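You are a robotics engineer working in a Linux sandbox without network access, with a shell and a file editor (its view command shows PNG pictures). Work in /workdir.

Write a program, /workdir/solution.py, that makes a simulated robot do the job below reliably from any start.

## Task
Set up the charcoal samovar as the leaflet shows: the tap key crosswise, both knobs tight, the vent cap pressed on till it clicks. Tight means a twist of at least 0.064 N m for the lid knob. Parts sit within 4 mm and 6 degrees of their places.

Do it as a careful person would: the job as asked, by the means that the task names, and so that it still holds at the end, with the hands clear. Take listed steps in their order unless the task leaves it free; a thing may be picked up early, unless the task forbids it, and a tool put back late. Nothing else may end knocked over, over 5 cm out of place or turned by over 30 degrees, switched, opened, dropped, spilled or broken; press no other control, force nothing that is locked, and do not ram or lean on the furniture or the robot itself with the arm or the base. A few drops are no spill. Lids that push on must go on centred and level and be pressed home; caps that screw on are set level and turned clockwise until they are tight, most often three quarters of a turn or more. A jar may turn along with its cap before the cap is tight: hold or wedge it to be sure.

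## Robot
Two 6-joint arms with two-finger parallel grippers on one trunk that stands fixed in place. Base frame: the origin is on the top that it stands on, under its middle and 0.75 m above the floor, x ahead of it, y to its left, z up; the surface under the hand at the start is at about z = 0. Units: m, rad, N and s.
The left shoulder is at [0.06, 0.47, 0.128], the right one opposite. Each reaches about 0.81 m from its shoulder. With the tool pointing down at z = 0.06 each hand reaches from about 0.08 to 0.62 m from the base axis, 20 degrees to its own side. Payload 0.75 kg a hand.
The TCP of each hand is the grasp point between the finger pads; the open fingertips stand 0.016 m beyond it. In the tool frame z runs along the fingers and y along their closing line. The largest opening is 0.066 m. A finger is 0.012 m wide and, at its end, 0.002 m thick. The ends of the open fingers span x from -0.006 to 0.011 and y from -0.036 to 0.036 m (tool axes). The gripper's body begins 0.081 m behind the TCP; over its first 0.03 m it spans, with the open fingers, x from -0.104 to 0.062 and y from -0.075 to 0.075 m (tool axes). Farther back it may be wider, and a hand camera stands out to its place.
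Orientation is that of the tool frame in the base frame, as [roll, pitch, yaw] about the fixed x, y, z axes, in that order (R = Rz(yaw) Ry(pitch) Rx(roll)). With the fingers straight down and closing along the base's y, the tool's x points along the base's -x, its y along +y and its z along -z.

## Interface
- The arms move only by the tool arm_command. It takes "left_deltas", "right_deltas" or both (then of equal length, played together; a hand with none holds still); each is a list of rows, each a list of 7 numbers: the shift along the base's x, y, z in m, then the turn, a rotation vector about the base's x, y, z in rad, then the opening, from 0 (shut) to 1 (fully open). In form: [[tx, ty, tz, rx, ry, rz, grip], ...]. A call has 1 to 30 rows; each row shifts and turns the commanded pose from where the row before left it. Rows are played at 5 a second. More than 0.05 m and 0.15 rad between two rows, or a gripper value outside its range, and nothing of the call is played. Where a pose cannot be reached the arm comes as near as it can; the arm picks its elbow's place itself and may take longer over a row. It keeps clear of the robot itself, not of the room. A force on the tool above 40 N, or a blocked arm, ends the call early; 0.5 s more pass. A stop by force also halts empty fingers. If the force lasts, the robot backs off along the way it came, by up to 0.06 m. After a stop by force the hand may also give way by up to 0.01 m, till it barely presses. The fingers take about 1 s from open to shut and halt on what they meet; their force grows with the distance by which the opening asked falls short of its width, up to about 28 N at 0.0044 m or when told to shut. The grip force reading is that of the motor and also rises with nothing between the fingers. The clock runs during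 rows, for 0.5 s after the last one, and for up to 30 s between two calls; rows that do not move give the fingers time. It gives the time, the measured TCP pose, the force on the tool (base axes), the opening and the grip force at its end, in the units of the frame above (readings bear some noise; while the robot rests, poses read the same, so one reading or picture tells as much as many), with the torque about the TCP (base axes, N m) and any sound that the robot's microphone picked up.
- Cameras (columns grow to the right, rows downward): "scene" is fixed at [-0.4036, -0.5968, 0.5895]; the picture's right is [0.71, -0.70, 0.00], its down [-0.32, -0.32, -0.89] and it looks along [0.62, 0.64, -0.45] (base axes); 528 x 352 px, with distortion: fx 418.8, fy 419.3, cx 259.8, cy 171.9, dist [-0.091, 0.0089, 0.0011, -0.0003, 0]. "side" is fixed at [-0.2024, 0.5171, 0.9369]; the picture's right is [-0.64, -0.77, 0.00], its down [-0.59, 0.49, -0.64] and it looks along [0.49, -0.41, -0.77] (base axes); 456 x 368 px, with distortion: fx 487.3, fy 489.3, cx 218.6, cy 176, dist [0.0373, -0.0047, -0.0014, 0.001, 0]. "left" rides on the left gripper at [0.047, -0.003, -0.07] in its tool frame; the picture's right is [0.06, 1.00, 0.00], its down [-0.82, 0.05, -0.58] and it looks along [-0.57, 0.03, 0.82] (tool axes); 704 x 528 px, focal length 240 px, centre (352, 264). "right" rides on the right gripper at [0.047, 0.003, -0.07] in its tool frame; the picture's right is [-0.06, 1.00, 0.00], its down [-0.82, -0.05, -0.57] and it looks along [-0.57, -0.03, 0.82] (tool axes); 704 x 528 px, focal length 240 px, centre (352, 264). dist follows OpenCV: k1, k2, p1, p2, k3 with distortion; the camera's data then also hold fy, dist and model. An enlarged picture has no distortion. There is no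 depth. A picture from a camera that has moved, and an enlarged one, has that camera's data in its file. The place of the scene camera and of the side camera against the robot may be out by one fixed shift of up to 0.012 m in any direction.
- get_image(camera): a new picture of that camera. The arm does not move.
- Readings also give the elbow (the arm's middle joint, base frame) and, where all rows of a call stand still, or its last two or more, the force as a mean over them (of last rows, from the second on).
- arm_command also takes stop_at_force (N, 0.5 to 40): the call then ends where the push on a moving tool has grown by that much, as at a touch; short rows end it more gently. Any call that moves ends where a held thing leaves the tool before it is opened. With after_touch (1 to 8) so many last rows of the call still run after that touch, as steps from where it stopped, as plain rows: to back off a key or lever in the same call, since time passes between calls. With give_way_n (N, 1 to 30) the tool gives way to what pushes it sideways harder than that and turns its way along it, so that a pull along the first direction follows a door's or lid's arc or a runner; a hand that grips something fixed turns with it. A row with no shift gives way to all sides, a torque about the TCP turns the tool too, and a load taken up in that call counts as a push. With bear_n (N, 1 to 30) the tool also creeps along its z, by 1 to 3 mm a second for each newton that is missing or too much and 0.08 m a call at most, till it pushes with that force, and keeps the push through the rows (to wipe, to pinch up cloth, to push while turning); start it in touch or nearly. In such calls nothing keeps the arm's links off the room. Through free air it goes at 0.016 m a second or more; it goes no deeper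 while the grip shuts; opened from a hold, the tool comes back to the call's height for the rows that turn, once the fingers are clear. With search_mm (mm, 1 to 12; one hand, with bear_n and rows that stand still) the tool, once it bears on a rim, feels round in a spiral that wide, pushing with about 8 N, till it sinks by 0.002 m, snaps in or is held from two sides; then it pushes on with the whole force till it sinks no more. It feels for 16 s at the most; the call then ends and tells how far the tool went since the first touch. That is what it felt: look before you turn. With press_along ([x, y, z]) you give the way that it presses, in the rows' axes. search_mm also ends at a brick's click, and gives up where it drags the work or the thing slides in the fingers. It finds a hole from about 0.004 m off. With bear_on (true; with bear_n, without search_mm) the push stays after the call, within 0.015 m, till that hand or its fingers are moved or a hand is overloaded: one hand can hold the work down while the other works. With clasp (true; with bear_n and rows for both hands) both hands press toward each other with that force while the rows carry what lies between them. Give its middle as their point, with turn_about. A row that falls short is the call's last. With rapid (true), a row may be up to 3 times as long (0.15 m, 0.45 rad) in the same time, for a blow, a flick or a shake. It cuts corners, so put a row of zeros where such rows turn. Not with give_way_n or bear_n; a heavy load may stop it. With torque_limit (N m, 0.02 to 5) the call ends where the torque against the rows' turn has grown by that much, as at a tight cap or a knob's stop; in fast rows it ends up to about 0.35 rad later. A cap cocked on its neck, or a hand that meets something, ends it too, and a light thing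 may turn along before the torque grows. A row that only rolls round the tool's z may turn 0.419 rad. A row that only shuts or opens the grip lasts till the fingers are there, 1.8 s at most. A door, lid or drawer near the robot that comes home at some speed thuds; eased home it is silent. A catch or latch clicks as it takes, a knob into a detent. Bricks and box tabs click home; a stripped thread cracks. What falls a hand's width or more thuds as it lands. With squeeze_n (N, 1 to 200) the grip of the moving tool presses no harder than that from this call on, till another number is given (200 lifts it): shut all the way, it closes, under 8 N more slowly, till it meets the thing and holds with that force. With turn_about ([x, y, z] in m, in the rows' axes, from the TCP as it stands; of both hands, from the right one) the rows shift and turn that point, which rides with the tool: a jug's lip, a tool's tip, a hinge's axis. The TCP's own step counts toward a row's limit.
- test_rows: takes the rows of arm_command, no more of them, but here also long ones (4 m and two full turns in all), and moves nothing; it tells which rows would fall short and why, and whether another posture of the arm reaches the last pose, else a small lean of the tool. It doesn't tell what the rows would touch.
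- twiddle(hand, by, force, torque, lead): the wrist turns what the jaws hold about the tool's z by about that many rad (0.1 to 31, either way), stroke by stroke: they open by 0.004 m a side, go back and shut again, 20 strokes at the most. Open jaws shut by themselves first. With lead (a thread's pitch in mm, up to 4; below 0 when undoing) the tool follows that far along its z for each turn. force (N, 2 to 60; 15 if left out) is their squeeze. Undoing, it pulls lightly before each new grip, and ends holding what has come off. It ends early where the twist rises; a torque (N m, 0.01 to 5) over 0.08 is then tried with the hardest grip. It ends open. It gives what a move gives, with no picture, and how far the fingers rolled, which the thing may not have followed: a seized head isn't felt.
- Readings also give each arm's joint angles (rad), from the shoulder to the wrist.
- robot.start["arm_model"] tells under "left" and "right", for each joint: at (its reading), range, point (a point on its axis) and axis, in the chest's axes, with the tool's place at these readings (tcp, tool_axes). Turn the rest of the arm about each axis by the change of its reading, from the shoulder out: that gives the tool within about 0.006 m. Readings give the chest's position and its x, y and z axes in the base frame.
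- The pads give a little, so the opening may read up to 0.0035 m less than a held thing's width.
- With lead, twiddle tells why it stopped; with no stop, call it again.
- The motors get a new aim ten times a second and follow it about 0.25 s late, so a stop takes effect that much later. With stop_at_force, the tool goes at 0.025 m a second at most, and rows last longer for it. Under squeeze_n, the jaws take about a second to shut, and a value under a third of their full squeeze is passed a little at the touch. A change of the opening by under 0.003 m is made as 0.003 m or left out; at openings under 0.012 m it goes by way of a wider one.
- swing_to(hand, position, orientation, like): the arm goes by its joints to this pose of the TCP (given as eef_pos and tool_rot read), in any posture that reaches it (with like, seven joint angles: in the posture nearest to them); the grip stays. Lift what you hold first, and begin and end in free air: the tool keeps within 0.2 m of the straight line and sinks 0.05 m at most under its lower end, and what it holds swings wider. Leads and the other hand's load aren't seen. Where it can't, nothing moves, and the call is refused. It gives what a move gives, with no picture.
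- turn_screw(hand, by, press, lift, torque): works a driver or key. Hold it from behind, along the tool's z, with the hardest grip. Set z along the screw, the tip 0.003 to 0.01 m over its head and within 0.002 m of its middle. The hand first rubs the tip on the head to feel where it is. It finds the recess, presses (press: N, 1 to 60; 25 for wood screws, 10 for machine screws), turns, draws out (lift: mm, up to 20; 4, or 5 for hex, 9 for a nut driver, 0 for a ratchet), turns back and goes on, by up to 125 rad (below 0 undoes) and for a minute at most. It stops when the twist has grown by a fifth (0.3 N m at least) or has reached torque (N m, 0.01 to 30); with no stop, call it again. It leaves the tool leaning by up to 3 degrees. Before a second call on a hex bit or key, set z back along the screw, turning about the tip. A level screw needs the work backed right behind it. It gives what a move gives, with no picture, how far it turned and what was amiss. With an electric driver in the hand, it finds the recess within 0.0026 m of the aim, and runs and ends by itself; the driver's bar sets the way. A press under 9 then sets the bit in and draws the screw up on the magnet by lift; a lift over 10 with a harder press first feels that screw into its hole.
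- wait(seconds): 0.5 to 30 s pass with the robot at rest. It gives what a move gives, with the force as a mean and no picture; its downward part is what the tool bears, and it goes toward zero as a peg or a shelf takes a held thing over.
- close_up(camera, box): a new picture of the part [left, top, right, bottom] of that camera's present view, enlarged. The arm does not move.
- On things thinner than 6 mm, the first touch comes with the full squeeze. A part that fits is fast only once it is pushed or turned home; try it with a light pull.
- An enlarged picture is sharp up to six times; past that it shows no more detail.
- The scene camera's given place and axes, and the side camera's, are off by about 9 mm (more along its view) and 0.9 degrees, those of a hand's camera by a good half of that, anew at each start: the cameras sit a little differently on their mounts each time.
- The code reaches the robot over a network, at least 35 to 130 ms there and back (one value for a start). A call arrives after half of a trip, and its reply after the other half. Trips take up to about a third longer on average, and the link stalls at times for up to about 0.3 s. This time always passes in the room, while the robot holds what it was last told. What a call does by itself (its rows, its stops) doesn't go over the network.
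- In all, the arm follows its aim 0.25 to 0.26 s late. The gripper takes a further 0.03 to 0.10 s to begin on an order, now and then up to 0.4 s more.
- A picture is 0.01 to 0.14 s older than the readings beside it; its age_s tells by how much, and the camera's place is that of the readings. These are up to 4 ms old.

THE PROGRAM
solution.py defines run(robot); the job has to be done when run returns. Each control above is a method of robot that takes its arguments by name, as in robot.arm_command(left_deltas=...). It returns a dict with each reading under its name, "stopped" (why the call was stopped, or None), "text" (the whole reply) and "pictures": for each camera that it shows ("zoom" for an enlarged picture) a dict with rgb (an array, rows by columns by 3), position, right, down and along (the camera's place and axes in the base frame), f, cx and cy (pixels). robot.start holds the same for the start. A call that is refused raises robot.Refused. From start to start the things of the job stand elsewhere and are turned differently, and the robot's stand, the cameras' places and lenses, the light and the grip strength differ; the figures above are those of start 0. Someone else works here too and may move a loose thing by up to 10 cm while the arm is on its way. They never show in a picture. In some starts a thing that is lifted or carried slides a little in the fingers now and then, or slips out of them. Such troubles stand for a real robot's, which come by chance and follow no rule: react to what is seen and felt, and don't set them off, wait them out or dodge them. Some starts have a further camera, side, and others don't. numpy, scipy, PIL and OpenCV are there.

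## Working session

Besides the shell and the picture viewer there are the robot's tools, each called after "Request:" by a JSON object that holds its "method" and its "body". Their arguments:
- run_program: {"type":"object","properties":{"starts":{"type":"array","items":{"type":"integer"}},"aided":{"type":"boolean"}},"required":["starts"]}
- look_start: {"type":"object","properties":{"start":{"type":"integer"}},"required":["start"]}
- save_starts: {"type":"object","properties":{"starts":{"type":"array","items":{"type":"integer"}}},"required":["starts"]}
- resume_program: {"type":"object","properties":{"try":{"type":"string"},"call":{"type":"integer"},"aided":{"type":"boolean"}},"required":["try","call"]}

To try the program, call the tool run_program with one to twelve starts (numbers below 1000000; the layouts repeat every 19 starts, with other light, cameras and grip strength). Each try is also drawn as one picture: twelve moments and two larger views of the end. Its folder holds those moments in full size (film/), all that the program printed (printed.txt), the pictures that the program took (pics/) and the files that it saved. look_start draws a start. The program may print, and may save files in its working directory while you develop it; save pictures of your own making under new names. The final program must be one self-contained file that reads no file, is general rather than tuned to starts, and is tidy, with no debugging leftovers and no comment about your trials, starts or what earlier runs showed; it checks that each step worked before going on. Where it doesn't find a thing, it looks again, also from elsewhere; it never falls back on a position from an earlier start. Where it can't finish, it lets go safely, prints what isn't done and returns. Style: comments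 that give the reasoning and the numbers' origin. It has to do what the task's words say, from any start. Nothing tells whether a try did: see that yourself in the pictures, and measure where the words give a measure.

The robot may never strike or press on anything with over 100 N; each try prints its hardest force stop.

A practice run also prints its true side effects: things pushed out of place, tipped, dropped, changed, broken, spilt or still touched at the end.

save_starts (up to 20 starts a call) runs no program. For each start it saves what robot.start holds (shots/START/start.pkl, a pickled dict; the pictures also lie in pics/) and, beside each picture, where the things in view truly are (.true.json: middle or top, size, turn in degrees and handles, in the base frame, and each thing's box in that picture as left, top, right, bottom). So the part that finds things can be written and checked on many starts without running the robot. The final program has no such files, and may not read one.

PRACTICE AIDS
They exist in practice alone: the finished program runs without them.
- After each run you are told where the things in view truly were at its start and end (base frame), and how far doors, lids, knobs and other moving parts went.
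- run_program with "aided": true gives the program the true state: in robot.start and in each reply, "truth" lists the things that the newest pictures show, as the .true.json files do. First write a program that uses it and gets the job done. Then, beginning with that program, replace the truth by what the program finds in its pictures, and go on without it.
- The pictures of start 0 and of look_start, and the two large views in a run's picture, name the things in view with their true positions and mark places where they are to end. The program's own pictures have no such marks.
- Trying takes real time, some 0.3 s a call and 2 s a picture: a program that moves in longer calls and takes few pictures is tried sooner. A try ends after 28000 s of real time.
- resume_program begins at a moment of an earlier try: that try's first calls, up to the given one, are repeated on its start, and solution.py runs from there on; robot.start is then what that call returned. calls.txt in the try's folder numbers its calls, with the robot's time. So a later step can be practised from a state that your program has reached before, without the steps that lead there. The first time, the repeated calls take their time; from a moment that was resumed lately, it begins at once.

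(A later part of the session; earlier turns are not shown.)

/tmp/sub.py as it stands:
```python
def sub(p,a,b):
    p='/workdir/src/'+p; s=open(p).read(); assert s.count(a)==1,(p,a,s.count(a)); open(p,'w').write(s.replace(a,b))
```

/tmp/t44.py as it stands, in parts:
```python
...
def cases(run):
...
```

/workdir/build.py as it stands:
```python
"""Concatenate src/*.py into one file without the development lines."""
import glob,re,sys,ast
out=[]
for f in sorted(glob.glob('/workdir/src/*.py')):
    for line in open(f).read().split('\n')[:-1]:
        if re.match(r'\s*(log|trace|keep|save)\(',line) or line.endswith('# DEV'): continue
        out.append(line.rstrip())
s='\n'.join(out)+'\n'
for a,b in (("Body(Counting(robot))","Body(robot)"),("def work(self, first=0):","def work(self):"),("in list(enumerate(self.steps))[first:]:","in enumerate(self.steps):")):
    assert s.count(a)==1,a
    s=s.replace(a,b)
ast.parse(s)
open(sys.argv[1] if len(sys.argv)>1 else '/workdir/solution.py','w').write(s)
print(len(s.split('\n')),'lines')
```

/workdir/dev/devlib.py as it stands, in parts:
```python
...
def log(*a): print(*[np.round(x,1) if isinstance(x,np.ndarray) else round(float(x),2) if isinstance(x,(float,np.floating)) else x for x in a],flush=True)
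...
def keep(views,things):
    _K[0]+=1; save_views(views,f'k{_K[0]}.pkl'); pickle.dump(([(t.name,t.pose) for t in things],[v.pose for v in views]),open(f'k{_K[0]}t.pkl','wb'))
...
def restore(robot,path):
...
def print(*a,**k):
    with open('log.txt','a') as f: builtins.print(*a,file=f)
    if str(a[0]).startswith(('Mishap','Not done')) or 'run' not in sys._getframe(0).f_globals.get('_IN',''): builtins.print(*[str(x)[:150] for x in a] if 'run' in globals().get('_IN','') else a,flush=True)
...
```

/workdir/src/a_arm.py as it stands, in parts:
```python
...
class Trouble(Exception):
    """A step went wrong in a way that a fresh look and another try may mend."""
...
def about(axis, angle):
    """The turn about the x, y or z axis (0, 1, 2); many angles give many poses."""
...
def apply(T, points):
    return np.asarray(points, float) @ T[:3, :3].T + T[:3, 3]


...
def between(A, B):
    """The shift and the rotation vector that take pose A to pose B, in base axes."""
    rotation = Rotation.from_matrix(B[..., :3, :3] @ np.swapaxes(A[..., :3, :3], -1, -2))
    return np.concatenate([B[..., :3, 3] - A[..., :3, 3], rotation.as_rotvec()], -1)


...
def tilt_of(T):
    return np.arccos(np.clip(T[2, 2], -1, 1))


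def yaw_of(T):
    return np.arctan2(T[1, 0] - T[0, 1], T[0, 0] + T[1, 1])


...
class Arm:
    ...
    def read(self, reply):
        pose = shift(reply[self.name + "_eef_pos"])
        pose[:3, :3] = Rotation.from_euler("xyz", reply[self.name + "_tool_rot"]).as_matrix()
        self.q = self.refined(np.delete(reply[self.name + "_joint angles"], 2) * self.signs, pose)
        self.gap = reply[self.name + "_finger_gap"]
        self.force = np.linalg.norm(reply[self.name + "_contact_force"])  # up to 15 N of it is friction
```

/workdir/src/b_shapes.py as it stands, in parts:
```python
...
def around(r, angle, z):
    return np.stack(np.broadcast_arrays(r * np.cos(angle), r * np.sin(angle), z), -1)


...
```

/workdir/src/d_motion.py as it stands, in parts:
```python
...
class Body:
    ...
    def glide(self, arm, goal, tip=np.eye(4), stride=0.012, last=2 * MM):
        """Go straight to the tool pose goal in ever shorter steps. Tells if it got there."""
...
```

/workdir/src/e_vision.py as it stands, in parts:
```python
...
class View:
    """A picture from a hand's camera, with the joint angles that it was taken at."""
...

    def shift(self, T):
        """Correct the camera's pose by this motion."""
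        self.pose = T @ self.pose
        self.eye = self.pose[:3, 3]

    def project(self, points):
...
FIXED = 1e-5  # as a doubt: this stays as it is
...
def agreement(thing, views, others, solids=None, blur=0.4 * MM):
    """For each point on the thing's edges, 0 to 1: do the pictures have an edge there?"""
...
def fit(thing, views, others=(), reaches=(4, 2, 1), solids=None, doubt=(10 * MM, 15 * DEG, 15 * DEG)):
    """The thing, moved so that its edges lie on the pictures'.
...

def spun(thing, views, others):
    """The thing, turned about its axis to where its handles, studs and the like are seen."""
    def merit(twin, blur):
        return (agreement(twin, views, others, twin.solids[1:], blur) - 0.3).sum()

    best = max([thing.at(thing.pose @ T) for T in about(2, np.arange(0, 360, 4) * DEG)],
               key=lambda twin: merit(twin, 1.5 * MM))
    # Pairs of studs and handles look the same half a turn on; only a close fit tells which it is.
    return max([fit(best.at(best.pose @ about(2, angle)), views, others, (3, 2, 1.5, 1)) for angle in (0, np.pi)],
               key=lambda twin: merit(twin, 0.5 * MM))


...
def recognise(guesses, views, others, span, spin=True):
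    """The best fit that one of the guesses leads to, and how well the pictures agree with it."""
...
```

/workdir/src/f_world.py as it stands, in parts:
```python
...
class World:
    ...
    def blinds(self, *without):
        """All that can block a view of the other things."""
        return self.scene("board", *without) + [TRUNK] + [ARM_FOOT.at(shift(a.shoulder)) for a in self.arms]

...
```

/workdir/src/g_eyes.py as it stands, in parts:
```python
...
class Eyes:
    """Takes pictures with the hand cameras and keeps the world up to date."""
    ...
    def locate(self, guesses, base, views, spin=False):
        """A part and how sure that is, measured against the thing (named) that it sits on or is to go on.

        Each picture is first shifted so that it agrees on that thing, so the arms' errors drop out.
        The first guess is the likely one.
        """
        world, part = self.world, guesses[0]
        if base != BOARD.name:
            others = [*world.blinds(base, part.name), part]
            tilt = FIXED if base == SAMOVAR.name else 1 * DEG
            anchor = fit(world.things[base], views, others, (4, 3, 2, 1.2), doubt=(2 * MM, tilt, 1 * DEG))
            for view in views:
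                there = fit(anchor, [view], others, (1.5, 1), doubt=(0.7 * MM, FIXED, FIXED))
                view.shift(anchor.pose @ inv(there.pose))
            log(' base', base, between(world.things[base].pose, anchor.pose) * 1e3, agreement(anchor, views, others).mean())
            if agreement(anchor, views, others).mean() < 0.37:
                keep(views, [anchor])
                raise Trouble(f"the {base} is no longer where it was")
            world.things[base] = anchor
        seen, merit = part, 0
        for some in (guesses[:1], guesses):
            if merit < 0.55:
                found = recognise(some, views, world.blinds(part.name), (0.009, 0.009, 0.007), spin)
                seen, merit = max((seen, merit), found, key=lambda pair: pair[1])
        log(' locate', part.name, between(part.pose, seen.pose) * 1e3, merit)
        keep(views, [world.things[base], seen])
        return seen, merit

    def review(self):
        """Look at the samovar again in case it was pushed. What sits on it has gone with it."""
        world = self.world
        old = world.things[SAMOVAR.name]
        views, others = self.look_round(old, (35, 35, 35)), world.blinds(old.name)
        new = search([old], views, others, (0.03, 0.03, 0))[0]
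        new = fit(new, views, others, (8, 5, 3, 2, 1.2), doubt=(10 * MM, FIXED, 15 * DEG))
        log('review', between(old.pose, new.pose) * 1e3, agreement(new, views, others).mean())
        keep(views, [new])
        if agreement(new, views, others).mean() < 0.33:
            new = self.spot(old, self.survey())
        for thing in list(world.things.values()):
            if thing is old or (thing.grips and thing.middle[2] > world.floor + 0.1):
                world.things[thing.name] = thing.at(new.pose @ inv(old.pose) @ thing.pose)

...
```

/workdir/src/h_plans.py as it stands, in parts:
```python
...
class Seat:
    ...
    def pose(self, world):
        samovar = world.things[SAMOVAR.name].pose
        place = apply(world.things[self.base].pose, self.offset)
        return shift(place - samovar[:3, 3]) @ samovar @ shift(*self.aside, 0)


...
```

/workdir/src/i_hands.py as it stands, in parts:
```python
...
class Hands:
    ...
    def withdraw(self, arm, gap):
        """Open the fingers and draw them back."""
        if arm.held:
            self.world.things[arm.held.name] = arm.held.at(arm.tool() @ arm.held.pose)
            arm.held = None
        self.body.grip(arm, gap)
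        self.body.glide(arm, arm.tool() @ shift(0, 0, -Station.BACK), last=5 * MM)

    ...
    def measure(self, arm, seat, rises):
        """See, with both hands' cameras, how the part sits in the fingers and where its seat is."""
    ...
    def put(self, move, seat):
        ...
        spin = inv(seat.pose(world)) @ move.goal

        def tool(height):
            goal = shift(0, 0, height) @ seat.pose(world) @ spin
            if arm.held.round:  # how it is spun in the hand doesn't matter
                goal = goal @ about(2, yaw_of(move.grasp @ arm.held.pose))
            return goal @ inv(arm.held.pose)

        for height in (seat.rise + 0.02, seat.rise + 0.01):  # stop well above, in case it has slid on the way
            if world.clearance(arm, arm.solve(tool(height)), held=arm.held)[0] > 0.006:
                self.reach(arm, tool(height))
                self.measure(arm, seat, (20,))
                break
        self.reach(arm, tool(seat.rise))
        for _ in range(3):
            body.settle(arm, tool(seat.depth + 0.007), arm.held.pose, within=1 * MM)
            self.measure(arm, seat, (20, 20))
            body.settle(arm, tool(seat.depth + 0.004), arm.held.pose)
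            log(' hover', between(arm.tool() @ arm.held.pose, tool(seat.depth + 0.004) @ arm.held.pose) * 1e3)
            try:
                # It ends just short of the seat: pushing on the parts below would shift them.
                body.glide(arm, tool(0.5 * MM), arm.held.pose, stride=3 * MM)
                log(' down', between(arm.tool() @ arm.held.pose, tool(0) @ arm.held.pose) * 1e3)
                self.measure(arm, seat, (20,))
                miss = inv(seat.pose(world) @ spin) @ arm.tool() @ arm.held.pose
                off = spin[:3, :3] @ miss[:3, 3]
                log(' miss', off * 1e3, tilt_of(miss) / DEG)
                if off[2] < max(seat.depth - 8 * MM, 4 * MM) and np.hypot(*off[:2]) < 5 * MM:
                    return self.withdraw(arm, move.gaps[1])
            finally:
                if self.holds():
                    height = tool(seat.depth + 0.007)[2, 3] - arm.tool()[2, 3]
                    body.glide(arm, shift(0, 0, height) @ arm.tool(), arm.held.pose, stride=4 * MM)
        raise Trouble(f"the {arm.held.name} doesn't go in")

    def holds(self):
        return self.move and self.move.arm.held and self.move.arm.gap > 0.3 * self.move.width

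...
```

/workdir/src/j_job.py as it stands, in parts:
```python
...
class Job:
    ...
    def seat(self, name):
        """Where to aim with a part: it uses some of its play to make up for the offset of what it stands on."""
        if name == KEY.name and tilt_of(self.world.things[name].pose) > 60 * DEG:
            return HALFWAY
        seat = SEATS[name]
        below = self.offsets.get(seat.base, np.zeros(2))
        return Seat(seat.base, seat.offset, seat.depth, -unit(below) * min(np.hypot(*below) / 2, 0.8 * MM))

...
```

```bash
cd /workdir; cat > /tmp/t46.py <<'EOF'
import sys; sys.path.insert(0,'/tmp')
from t44 import *
def alone(thing, view, others):
    starts = [thing.at(shift(view.pose[:3, :3] @ step) @ thing.pose) for step in [0*UP, *around(2.2 * MM, np.arange(6) * np.pi / 3, 0)]]
    fits = [fit(s, [view], others, (1.5, 1), doubt=(0.7 * MM, FIXED, FIXED)) for s in starts]
    ag=np.array([agreement(t, [view], others).mean() for t in fits]); d=np.array([np.linalg.norm(t.middle - thing.middle) for t in fits])
    return [fits[0]]+[fits[int(np.argmax(ag-m*(np.arange(7)>0)))] for m in (.04,.08,.12)]
for run in sys.argv[1:]:
    for k,base,part,views,poses in cases(run):
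        others=[part]; p0=[v.pose.copy() for v in views]; memo={}
        def ev(ps):
            key=np.array(ps).tobytes()
            if key not in memo:
                for v,p in zip(views,ps): v.shift(p@inv(v.pose))
                t=max([fit(part,views,[base],r) for r in ((2,1.5,1),(5,3,2,1.5,1))],key=lambda t:agreement(t,views,[base]).mean()); memo[key]=agreement(t,views,[base]).mean(),t
            return memo[key]
        al=[alone(base,v,others) for v in views]
        r=[ev([base.pose@inv(a[i].pose)@p for a,p in zip(al,p0)]) for i in range(4)]
        print(run[-3:],k,len(views),base.name.replace(' ','_'),part.name.replace(' ','_'),*[f'{m:.2f}' for m,_ in r],*np.round((r[2][1].middle-r[0][1].middle)*1e3,1),round(np.linalg.norm(between(r[0][1].pose,r[2][1].pose)[3:5])/DEG,1),flush=True)
EOF
cd /tmp; export OMP_NUM_THREADS=1 OPENBLAS_NUM_THREADS=1; R=/workdir/runs/054_start; timeout 500 python3 /tmp/t46.py ${R}409 ${R}408 ${R}414 > /tmp/bl1.txt 2>&1 &  timeout 500 python3 /tmp/t46.py ${R}412 ${R}410 ${R}401 > /tmp/bl2.txt 2>&1; wait; cat /tmp/bl?.txt | awk '{n[$5]++; a[$5]+=$6; b[$5]+=$7; c[$5]+=$8; d[$5]+=$9} END{for(k in n) print k,n[k],a[k]/n[k],b[k]/n[k],c[k]/n[k],d[k]/n[k]}'; cat /tmp/bl?.txt | awk '$8!=$6'
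```

```text
crown 27 0.722963 0.726667 0.725185 0.722963
ring_lid 48 0.616875 0.616458 0.621667 0.622083
vent_cap 24 0.809167 0.82625 0.816667 0.815
first_knob 30 0.722333 0.714333 0.721 0.724333
teapot_lid 21 0.687619 0.687619 0.688095 0.688095
tap_key 41 0.719024 0.726098 0.717805 0.716829
teapot 32 0.561875 0.554375 0.556562 0.561875
second_knob 30 0.714 0.717 0.716333 0.718
409 4 3 samovar tap_key 0.72 0.70 0.62 0.62 0.6 0.3 -0.1 0.4
409 6 3 samovar tap_key 0.57 0.71 0.71 0.57 -0.0 0.2 -0.7 2.7
409 11 2 samovar tap_key 0.66 0.72 0.72 0.72 0.8 -0.3 0.1 1.6
409 12 3 samovar tap_key 0.61 0.66 0.66 0.66 -0.3 0.1 -0.7 0.6
409 17 2 samovar ring_lid 0.54 0.66 0.66 0.66 -1.4 0.4 0.6 0.1
409 20 3 ring_lid first_knob 0.52 0.53 0.53 0.52 -1.1 0.9 -0.3 1.8
409 27 3 ring_lid second_knob 0.50 0.49 0.49 0.50 0.8 -1.1 -0.3 2.1
408 40 3 crown teapot 0.61 0.56 0.56 0.61 -0.7 -0.7 0.1 0.6
408 42 3 teapot teapot_lid 0.56 0.63 0.63 0.63 0.2 0.3 0.1 1.1
408 46 3 samovar tap_key 0.68 0.67 0.67 0.67 0.3 0.0 0.6 2.1
414 2 3 samovar tap_key 0.60 0.62 0.62 0.62 0.2 0.1 0.0 0.4
414 22 3 samovar ring_lid 0.68 0.57 0.57 0.68 0.2 0.0 -0.1 0.0
414 45 3 samovar tap_key 0.76 0.65 0.65 0.65 -0.1 0.1 0.3 0.8
412 1 2 samovar tap_key 0.67 0.63 0.63 0.63 1.8 -0.2 -1.1 0.3
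412 2 3 samovar tap_key 0.63 0.67 0.67 0.67 0.5 0.9 -0.5 0.5
412 10 2 samovar ring_lid 0.62 0.67 0.67 0.62 -1.0 -1.1 -0.1 0.4
412 11 3 samovar ring_lid 0.54 0.58 0.58 0.54 -1.5 -1.2 0.2 0.3
412 12 2 samovar ring_lid 0.61 0.69 0.69 0.69 -0.7 -2.3 0.1 0.9
412 14 2 ring_lid first_knob 0.64 0.70 0.70 0.70 0.9 -0.1 -0.1 1.7
412 21 3 ring_lid second_knob 0.62 0.67 0.67 0.62 -0.7 0.9 -0.7 0.9
412 29 2 ring_lid vent_cap 0.68 0.85 0.85 0.85 -0.2 -0.1 -0.1 5.6
412 32 2 samovar crown 0.71 0.77 0.77 0.71 0.2 -0.4 -0.4 0.5
412 36 2 crown teapot 0.49 0.45 0.45 0.49 -0.5 1.1 0.5 3.7
412 40 3 crown teapot 0.68 0.60 0.60 0.68 0.1 -0.0 0.2 0.3
412 42 3 teapot teapot_lid 0.62 0.56 0.56 0.56 0.2 2.5 1.5 1.8
412 46 3 samovar tap_key 0.64 0.54 0.54 0.64 -0.1 0.1 -0.7 1.3
410 24 2 ring_lid vent_cap 0.88 0.85 0.85 0.85 -0.6 0.1 -0.1 6.0
401 6 3 samovar ring_lid 0.51 0.56 0.56 0.56 0.5 -1.3 0.6 1.3
401 10 3 ring_lid first_knob 0.70 0.59 0.59 0.70 -0.1 -0.2 -1.1 2.3
401 17 2 ring_lid second_knob 0.68 0.71 0.71 0.71 0.5 0.3 -0.2 0.4
401 22 3 ring_lid vent_cap 0.80 0.71 0.71 0.80 0.2 -0.5 -0.2 2.0
401 23 2 ring_lid vent_cap 0.75 0.88 0.88 0.75 0.3 -1.0 0.6 3.2
```

```bash
cd /workdir; cp -r src /tmp/src_bak9; cat > /tmp/e3.py <<'EOF'
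import sys; sys.path.insert(0,'/tmp')
from sub import sub
sub('e_vision.py','''    def shift(self, T):
        """Correct the camera's pose by this motion."""
        self.pose = T @ self.pose
        self.eye = self.pose[:3, 3]
''','''    def shifted(self, T):
        """The view with the camera's pose corrected by this motion."""
        twin = copy.copy(self)
        twin.pose = T @ self.pose
        twin.eye = twin.pose[:3, 3]
        return twin
''')
sub('e_vision.py','''def spun(thing, views, others):''','''def registered(views, anchor, others):
    """The views, each shifted so that it agrees on the anchor; twice over where there is doubt about that.

    As a rule the nearest fit is right. But in an odd posture a camera is up to 4 mm off, past the next edge.
    """
    nearest, best = [], []
    for view in views:
        steps = [0 * UP, *around(2.2 * MM, np.arange(6) * np.pi / 3, 0) @ view.pose[:3, :3].T]
        fits = [fit(anchor.at(shift(step) @ anchor.pose), [view], others, (1.5, 1), doubt=(0.7 * MM, FIXED, FIXED))
                for step in steps]
        twins = [view.shifted(anchor.pose @ inv(there.pose)) for there in fits]
        nearest.append(twins[0])
        best.append(max(twins, key=lambda twin: agreement(anchor, [twin], others).mean() + 0.04 * (twin is twins[0])))
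    return [nearest] if nearest == best else [nearest, best]


def spun(thing, views, others):''')
s=open('/workdir/src/g_eyes.py').read()
a=s.index("        world, part = self.world, guesses[0]\n        if base != BOARD.name"); b=s.index("    def review(self):")
s=s[:a]+'''        world, part, choices = self.world, guesses[0], [views]
        if base != BOARD.name:
            others = [*world.blinds(base, part.name), part]
            tilt = FIXED if base == SAMOVAR.name else 1 * DEG
            anchor = fit(world.things[base], views, others, (4, 3, 2, 1.2), doubt=(2 * MM, tilt, 1 * DEG))
            choices = registered(views, anchor, others)
            log(' base', base, between(world.things[base].pose, anchor.pose) * 1e3, *[agreement(anchor, c, others).mean() for c in choices])
            if agreement(anchor, choices[-1], others).mean() < 0.38:
                keep(views, [anchor])
                raise Trouble(f"the {base} is no longer where it was")
            world.things[base] = anchor
        others, span = world.blinds(part.name), (0.009, 0.009, 0.007)
        fits = [(thing, agreement(thing, views, others).mean() + 0.03) for views in choices
                for thing in [fit(part, views, others, (3, 2, 1.5, 1))]]
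        fits += [recognise(guesses[:1], views, others, span, spin) for views in choices]
        if max(merit for _, merit in fits) < 0.55:  # among many guesses, a wrong one may fit a little better by chance
            fits += [(thing, merit - 0.04) for views in choices
                     for thing, merit in [recognise(guesses, views, others, span, spin)]]
        seen, merit = max(fits, key=lambda pair: pair[1])
        log(' locate', part.name, between(part.pose, seen.pose) * 1e3, merit, [round(m, 2) for _, m in fits])
        keep(choices[-1], [world.things[base], seen])
        return seen, merit

'''+s[b:]
open('/workdir/src/g_eyes.py','w').write(s)
EOF
python3 /tmp/e3.py; cat >> dev/devlib.py <<'EOF'
def _shift(self,T): self.pose=T@self.pose; self.eye=self.pose[:3,3]
View.shift=_shift
EOF
cat > /tmp/t47.py <<'EOF'
import sys; sys.path.insert(0,'/tmp')
from t44 import *
import devlib; devlib.keep=lambda *a:None; devlib.log=lambda *a: print(*[np.round(x,1) if isinstance(x,np.ndarray) else round(float(x),2) if isinstance(x,(float,np.floating)) else x for x in a])
for s,ks in ((412,(1,2,3,5,6,7)),(409,(1,2,3,4,5,6,7,8,9,10,11,12))):
    run=f'/workdir/runs/054_start{s}'; b,w,_=restore(Rb,run+'/s1.state'); del w.things['tap key']; e=Eyes(b,w); held=None
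    for k,base,part,views,poses in cases(run):
        if k>max(ks): break
        w.things['samovar']=base; arm=views[0].arm; tool=arm.tool(views[0].q)
        if held is None or (s,k) in ((412,5),(409,8)): held=inv(tool)@part.pose
        if (s,k)==(412,1): 
            held=shift(0,0,0)@inv(tool)@shift(apply(part.pose,[0,0,.046]))@about(2,yaw_of(part.pose))@shift(0,0,-.046)
        pads=shift(2.5*MM,0,8*MM); g=[KEY.at(shift(0,0,-sink*MM)@tool@pads@about(1,sw*DEG)@inv(pads)@held) for sink in (0,10,20) for sw in (0,-12,12,-24,24,-36,36)]
        t0=time.time(); print(s,k,len(views)); seen,m=e.locate(g,'samovar',views); held=inv(tool)@seen.pose
        print('    seat',np.round((inv(SEATS['tap key'].pose(w))@seen.pose)[:3,3]*1e3,1),round(tilt_of(seen.pose)/DEG,1),'old',np.round((inv(base.pose@shift(-SOCKET,0,.093))@part.pose)[:3,3]*1e3,1),round(tilt_of(part.pose)/DEG,1),round(time.time()-t0))
EOF
cd /tmp; python3 /tmp/t47.py 2>&1 | sed 's/np.float..(\([0-9.]*\))/\1/g'
```

```text
412 1 2
 base samovar [ 0.1  0.2  0.1  0.  -0.   1.6] 0.53 0.65
 locate tap key [ -0.1   6.8  -2.1   2.9  13.  -14.2] 0.83 [0.68, 0.63, 0.69, 0.83]
    seat [-1.8 -0.  54.9] 0.8 old [-3.1 -3.4 57.2] 4.7 1
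412 2 3
 base samovar [ 0.2 -0.2  0.1  0.   0.  -0.6] 0.66 0.75
 locate tap key [ 0.8  0.4  1.1 -5.1 -2.5 30.3] 0.67 [0.67, 0.67, 0.63, 0.65]
    seat [ 1.4  3.6 29.6] 4.8 old [ 0.5  2.3 31.1] 6.1 1
412 3 2
 base samovar [ 0.2  0.  -0.1  0.   0.   1.2] 0.71
 locate tap key [ -0.3  -7.9  -1.   -4.2   2.  -24.9] 0.72 [0.68, 0.72]
    seat [ 0.4 -7.   3.6] 0.5 old [  0.2 -22.6   4.8] 16.1 1
412 6 2
 base samovar [ 0.2 -0.1  0.  -0.  -0.  -0.3] 0.63
 locate tap key [ 0.7  7.5 -1.6  9.8 -1.  -3.5] 0.84 [0.66, 0.84]
    seat [-0.5  0.6 55.5] 0.4 old [-0.5  0.6 55.5] 0.4 1
412 7 3
 base samovar [ 0.2 -0.3  0.1 -0.  -0.  -3.3] 0.6
 locate tap key [ -0.3  -1.2  -2.  -13.6   5.2  16.5] 0.79 [0.79, 0.76]
    seat [-0.3 -2.4 24.6] 0.7 old [-0.3 -2.  24.7] 0.5 1
409 1 2
 base samovar [-0.   0.3  0.1 -0.   0.   0.7] 0.58
 locate tap key [ 0.2  0.5  0.1  3.3 -3.1  1. ] 0.79 [0.79, 0.55]
    seat [-0.4  0.3 58. ] 0.6 old [-0.6  0.1 58. ] 0.4 1
409 2 3
 base samovar [0.  0.4 0.3 0.  0.  1.1] 0.46 0.49
 locate tap key [ 0.3  1.4 -1.6 15.5 10.7 27.2] 0.6 [0.6, 0.6, 0.54, 0.57]
    seat [-0.8  0.3 28. ] 1.2 old [-3.3  3.8 28.4] 6.4 1
409 3 2
 base samovar [ 0.  -0.1  0.2 -0.   0.  -3. ] 0.68
 locate tap key [ -0.6  -1.5   2.2 -28.  -10.6 -18.9] 0.84 [0.84, 0.8]
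    seat [ 2.  -2.7 25. ] 6.6 old [ 2.  -2.6 25.1] 6.5 1
409 4 3
 base samovar [-0.   0.6  0.1  0.   0.   2.3] 0.51 0.53
 locate tap key [ -0.9  -0.6  -1.1 -13.8  10.9   1.7] 0.77 [0.77, 0.65, 0.74, 0.62]
    seat [-0.2 -1.2 30.1] 1.2 old [-0.4 -1.6 30.1] 1.4 1
409 5 2
 base samovar [ 0.   0.2  0.1  0.  -0.  -0.2] 0.66 0.72
 locate tap key [  0.4   1.5  -0.3  47.1  -1.6 -10. ] 0.79 [0.76, 0.79, 0.72, 0.76]
    seat [0.3 0.9 2. ] 3.8 old [0.1 5.8 1.5] 8.7 1
409 6 3
 base samovar [-0.   0.6  0.1 -0.   0.   2.8] 0.5 0.53
 locate tap key [ -0.1   0.8   2.8 -17.6   1.7   5. ] 0.74 [0.52, 0.74, 0.57, 0.7]
    seat [ 0.5 -5.6 33.2] 5.8 old [-0.1 -3.8 33.9] 3.0 1
409 7 2
 base samovar [ 0.  -0.1  0.2 -0.   0.  -2.8] 0.7 0.72
 locate tap key [  0.9  -1.7  -1.6 -17.7 -12.7  -4.5] 0.84 [0.84, 0.84, 0.8, 0.81]
    seat [ 1.6 -2.8 24.5] 5.0 old [ 1.3 -3.4 24.3] 5.6 1
409 9 2
 base samovar [ 0.   0.5  0.2 -0.  -0.   1.9] 0.6 0.62
 locate tap key [  0.2   6.4  -0.9  62.2 -12.3  -3.9] 0.58 [0.55, 0.58, 0.46, 0.52]
    seat [ -1.2 -12.4  60.5] 22.0 old [-1.5 -0.8 57.9] 1.4 1
409 10 3
 base samovar [ 0.   0.2  0.1  0.   0.  -1.4] 0.67
 locate tap key [ -1.   12.8  -3.9 372.5  37.   27. ] 0.61 [0.41, 0.4, 0.61]
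    seat [-0.5 -0.5 32.4] 2.0 old [-0.5 -0.2 32.4] 1.7 2
409 11 2
 base samovar [ 0.   0.2  0.2  0.   0.  -0.5] 0.65 0.72
 locate tap key [ 0.4 -0.9  0.4 31.6 -5.3  0. ] 0.84 [0.73, 0.84, 0.7, 0.82]
    seat [0.2 0.  1. ] 1.8 old [-1.   5.6 -0.9] 3.6 1
409 12 3
 base samovar [-0.7  1.7 -0.5 -0.   0.   3.3] 0.55 0.6
 locate tap key [-1.2  3.7  0.2 -2.6  3.8 -3.2] 0.68 [0.56, 0.68, 0.55, 0.65]
    seat [ 1.8 -5.3 33.9] 2.2 old [ 1.9 -5.7 34.8] 2.0 1
```

```bash
cd /workdir; cat > /tmp/e4.py <<'EOF'
import sys; sys.path.insert(0,'/tmp')
from sub import sub
sub('g_eyes.py','''        fits = [(thing, agreement(thing, views, others).mean() + 0.03) for views in choices
                for thing in [fit(part, views, others, (3, 2, 1.5, 1))]]
        fits += [recognise(guesses[:1], views, others, span, spin) for views in choices]
        if max(merit for _, merit in fits) < 0.55:  # among many guesses, a wrong one may fit a little better by chance
            fits += [(thing, merit - 0.04) for views in choices
                     for thing, merit in [recognise(guesses, views, others, span, spin)]]
''','''        fits = [recognise(guesses[:1], views, others, span, spin) for views in choices]
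        # The wider a search, the likelier a chance fit; so the farther from the guess, the more it has to show.
        for views in [] if spin else choices:
            thing = fit(part, views, others, (3, 2, 1.5, 1))
            fits.append((thing, agreement(thing, views, others).mean() + 0.03))
        for views in choices if max(merit for _, merit in fits) < 0.55 else []:
            thing, merit = recognise(guesses, views, others, span, spin)
            fits.append((thing, merit - 0.03))
''')
s=open('/workdir/src/i_hands.py').read()
a=s.index("            try:\n                # It ends just short of the seat"); b=s.index("        raise Trouble(f\"the {arm.held.name} doesn't go in\")")
s=s[:a]+'''            above, held = arm.tool(), arm.held
            try:
                # It ends just short of the seat: pushing on the parts below would shift them.
                body.glide(arm, tool(0.5 * MM), held.pose, stride=3 * MM)
                log(' down', between(arm.tool() @ arm.held.pose, tool(0) @ arm.held.pose) * 1e3)
                # If it felt right but looks wrong, more views decide.
                for rises in [(20,), (20, 20)][:1 + entered()]:
                    arm.held = held
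                    self.measure(arm, seat, rises)
                    if entered():
                        return self.withdraw(arm, move.gaps[1])
            finally:
                if self.holds():  # straight back the way it came: it may be in deep enough to lever the samovar
                    arm.held = held
                    body.glide(arm, shift(0, 0, above[2, 3] - arm.tool()[2, 3] + 3 * MM) @ arm.tool(), held.pose, 4 * MM)
'''+s[b:]
s=s.replace('''        for height in (seat.rise + 0.02, seat.rise + 0.01):''','''        def entered():
            off = apply(inv(seat.pose(world)) @ arm.tool(), arm.held.pose[:3, 3])
            log(' miss', off * 1e3, tilt_of(arm.tool() @ arm.held.pose) / DEG)
            return bool(off[2] < max(seat.depth - 8 * MM, 4 * MM) and np.hypot(*off[:2]) < 5 * MM)

        for height in (seat.rise + 0.02, seat.rise + 0.01):''')
open('/workdir/src/i_hands.py','w').write(s)
EOF
python3 /tmp/e4.py; sed -n 72,125p src/i_hands.py; sed -n 150,180p runs/054_start408/log.txt | cut -c1-150;  sed -n 240,262p runs/054_start408/log.txt | cut -c1-150
```

```text
        guesses = [held.at(shift(0, 0, -sink * MM) @ arm.tool() @ pads @ about(1, swing * DEG) @ inv(pads) @ held.pose)
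                   for sink in (0, 10, 20) for swing in (0, -12, 12, -24, 24, -36, 36)]
        shown = [guesses[0], held.at(seat.pose(self.world))]
        own = self.eyes.picture(arm, framed(shown))
        views = [own] + self.eyes.look(shown, rises, [other], [own])
        self.eyes.park(other)
        seen, merit = self.eyes.locate(guesses, seat.base, views)
        if merit < 0.36:
            raise Trouble(f"the {held.name} isn't in the hand as it should be")
        arm.held = seen.at(inv(arm.tool()) @ seen.pose)

    def put(self, move, seat):
        """Set the held part down in its seat, and let go only once it is seen to be well on its way in."""
        body, world, arm = self.body, self.world, move.arm
        spin = inv(seat.pose(world)) @ move.goal

        def tool(height):
            goal = shift(0, 0, height) @ seat.pose(world) @ spin
            if arm.held.round:  # how it is spun in the hand doesn't matter
                goal = goal @ about(2, yaw_of(move.grasp @ arm.held.pose))
            return goal @ inv(arm.held.pose)

        def entered():
            off = apply(inv(seat.pose(world)) @ arm.tool(), arm.held.pose[:3, 3])
            log(' miss', off * 1e3, tilt_of(arm.tool() @ arm.held.pose) / DEG)
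            return bool(off[2] < max(seat.depth - 8 * MM, 4 * MM) and np.hypot(*off[:2]) < 5 * MM)

        for height in (seat.rise + 0.02, seat.rise + 0.01):  # stop well above, in case it has slid on the way
            if world.clearance(arm, arm.solve(tool(height)), held=arm.held)[0] > 0.006:
                self.reach(arm, tool(height))
                self.measure(arm, seat, (20,))
                break
        self.reach(arm, tool(seat.rise))
        for _ in range(3):
            body.settle(arm, tool(seat.depth + 0.007), arm.held.pose, within=1 * MM)
            self.measure(arm, seat, (20, 20))
            body.settle(arm, tool(seat.depth + 0.004), arm.held.pose)
            log(' hover', between(arm.tool() @ arm.held.pose, tool(seat.depth + 0.004) @ arm.held.pose) * 1e3)
            above, held = arm.tool(), arm.held
            try:
                # It ends just short of the seat: pushing on the parts below would shift them.
                body.glide(arm, tool(0.5 * MM), held.pose, stride=3 * MM)
                log(' down', between(arm.tool() @ arm.held.pose, tool(0) @ arm.held.pose) * 1e3)
                # If it felt right but looks wrong, more views decide.
                for rises in [(20,), (20, 20)][:1 + entered()]:
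                    arm.held = held
                    self.measure(arm, seat, rises)
                    if entered():
                        return self.withdraw(arm, move.gaps[1])
            finally:
                if self.holds():  # straight back the way it came: it may be in deep enough to lever the samovar
                    arm.held = held
                    body.glide(arm, shift(0, 0, above[2, 3] - arm.tool()[2, 3] + 3 * MM) @ arm.tool(), held.pose, 4 * MM)
        raise Trouble(f"the {arm.held.name} doesn't go in")
Done: screw the second knob tight
saved s6 at call 972 t 1688.1
 base samovar [ 0.2  1.7 -1.  -0.  -0.   7.3] 0.54
 locate ring lid [-0.1  0.2  0.3 -7.5 -3.4 -4.8] 0.6
check ring lid [-0.2  0.6  0.6] 0.19 -0.96
 offsets [-0.2  0.6] [-0.2  0.6]
Done: set the ring lid straight again
saved s7 at call 981 t 1705.0
 recount crown 0.36
 inspect crown [106.5 301.8  25.7] 12.76 0.73
 inspect vent cap [108.9 -14.7  11.8] 0.24 0.8
vent cap 16.9 [256.7  29.2 200.4] right True 5.31 lean 25.0 [46.9 46.9]
 sight vent cap [ 0.2  0.  -0.2  0.2  0.2  0. ] 0.94
 at [-0.2 -0.1 -0.4  2.  -2.2 -1.2]
 gap 15.8
Mishap: the right arm has no clear way
review [ 1.5 -0.1  0.8 -0.  -0.  -3.8] 0.38
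 base samovar [-1.3  0.6 -0.7 -0.  -0.   6.1] 0.53
 locate ring lid [-1.3  0.2 -1.   4.6  0.1 15.6] 0.61
check ring lid [-0.2  0.2  0.4] 0.24 -0.42
 offsets [-0.2  0.1] [-0.2  0.1]
 recount crown 0.39
 inspect vent cap [108.8 -16.5  11.6] 0.41 0.78
vent cap 16.9 [256.9  28.6 200.2] right True 6.77 lean 20.0 [46.9 46.9]
 sight vent cap [ 0.2 -0.1 -0.2 -0.1 -0.7  0. ] 0.94
 at [ 0.2 -0.1 -0.1 -0.   7.5  0.2]
 gap 15.8
 base ring lid [-0.  -0.6  0.2 -3.1 -2.6 -9.2] 0.83
 locate vent cap [ 1.8  0.7  0.3 15.3 -8.7  0. ] 0.87
 base ring lid [-0.   0.4 -0.6  9.8 -4.3  9. ] 0.79
 locate vent cap [ 0.3  1.3  0.8 38.5 12.4 -0.1] 0.79
 sight teapot [-0.3  0.1 -0.   5.3 -1.  -0.6] 0.73
 at [ 0.3 -0.1 -0.7 -4.4 -3.2  1.7]
 gap 53.4
 base crown [ 0.5 -0.  -1.5  7.7 -0.7 -0. ] 0.46
 locate teapot [  1.3  11.5  -3.5 141.1   4.6 -25.1] 0.44
Mishap: the right arm can't reach there
review [ 0.7 -0.2  0.8 -0.  -0.   1.9] 0.4
 base samovar [-0.4 -0.  -0.5  0.   0.  -1.9] 0.78
 locate crown [-0.9  0.1  1.  -8.4  1.8 -0. ] 0.77
check crown [ 0.  -0.5  0.5] 0.21 0
 offsets [ 0.1 -0.5] [ 0.1 -0.5]
 inspect teapot [ 435.8 -262.2   43.3] 22.75 0.65
teapot 53.8 [308.7  28.8 248.7] right True 3.79 lean 40.0 [66. 66.]
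 sight teapot [-0.2 -0.  -0.3  0.6  1.1 -2.1] 0.66
 at [-0.2 -0.2 -0.8 -1.9  4.  -1.4]
 gap 53.4
 base crown [  1.   -0.2  -0.8   1.4 -13.2   0. ] 0.58
 locate teapot [ -0.4  -0.2  -2.9 -12.   21.8 -75.9] 0.5
 base crown [-0.3  0.4 -0.2 11.6 -1.1  0.1] 0.64
 locate teapot [  0.9   2.2   3.1  36.7 -32.6   4.6] 0.46
 hover [  1.   -0.4   3.1 -22.2   7.    8.3]
 down [ -0.2   0.5  -0.7 -13.8   8.7   2.2]
 base crown [ -1.2  -0.5   0.1 -11.4  10.   -0.1] 0.74
```

```bash
cd /workdir; python3 build.py /tmp/sol_v4.py; python3 -m pyflakes /tmp/sol_v4.py; awk 'length>120{print FILENAME":"FNR": "length}' /tmp/sol_v4.py; cp -r src /tmp/src_bak10; printf "import sys; sys.path.insert(0,'/workdir/dev')\nfrom devlib import *\n" > solution.py
```

```text
2191 lines
/tmp/sol_v4.py:1815: 121
python3.13: No module named pyflakes
```

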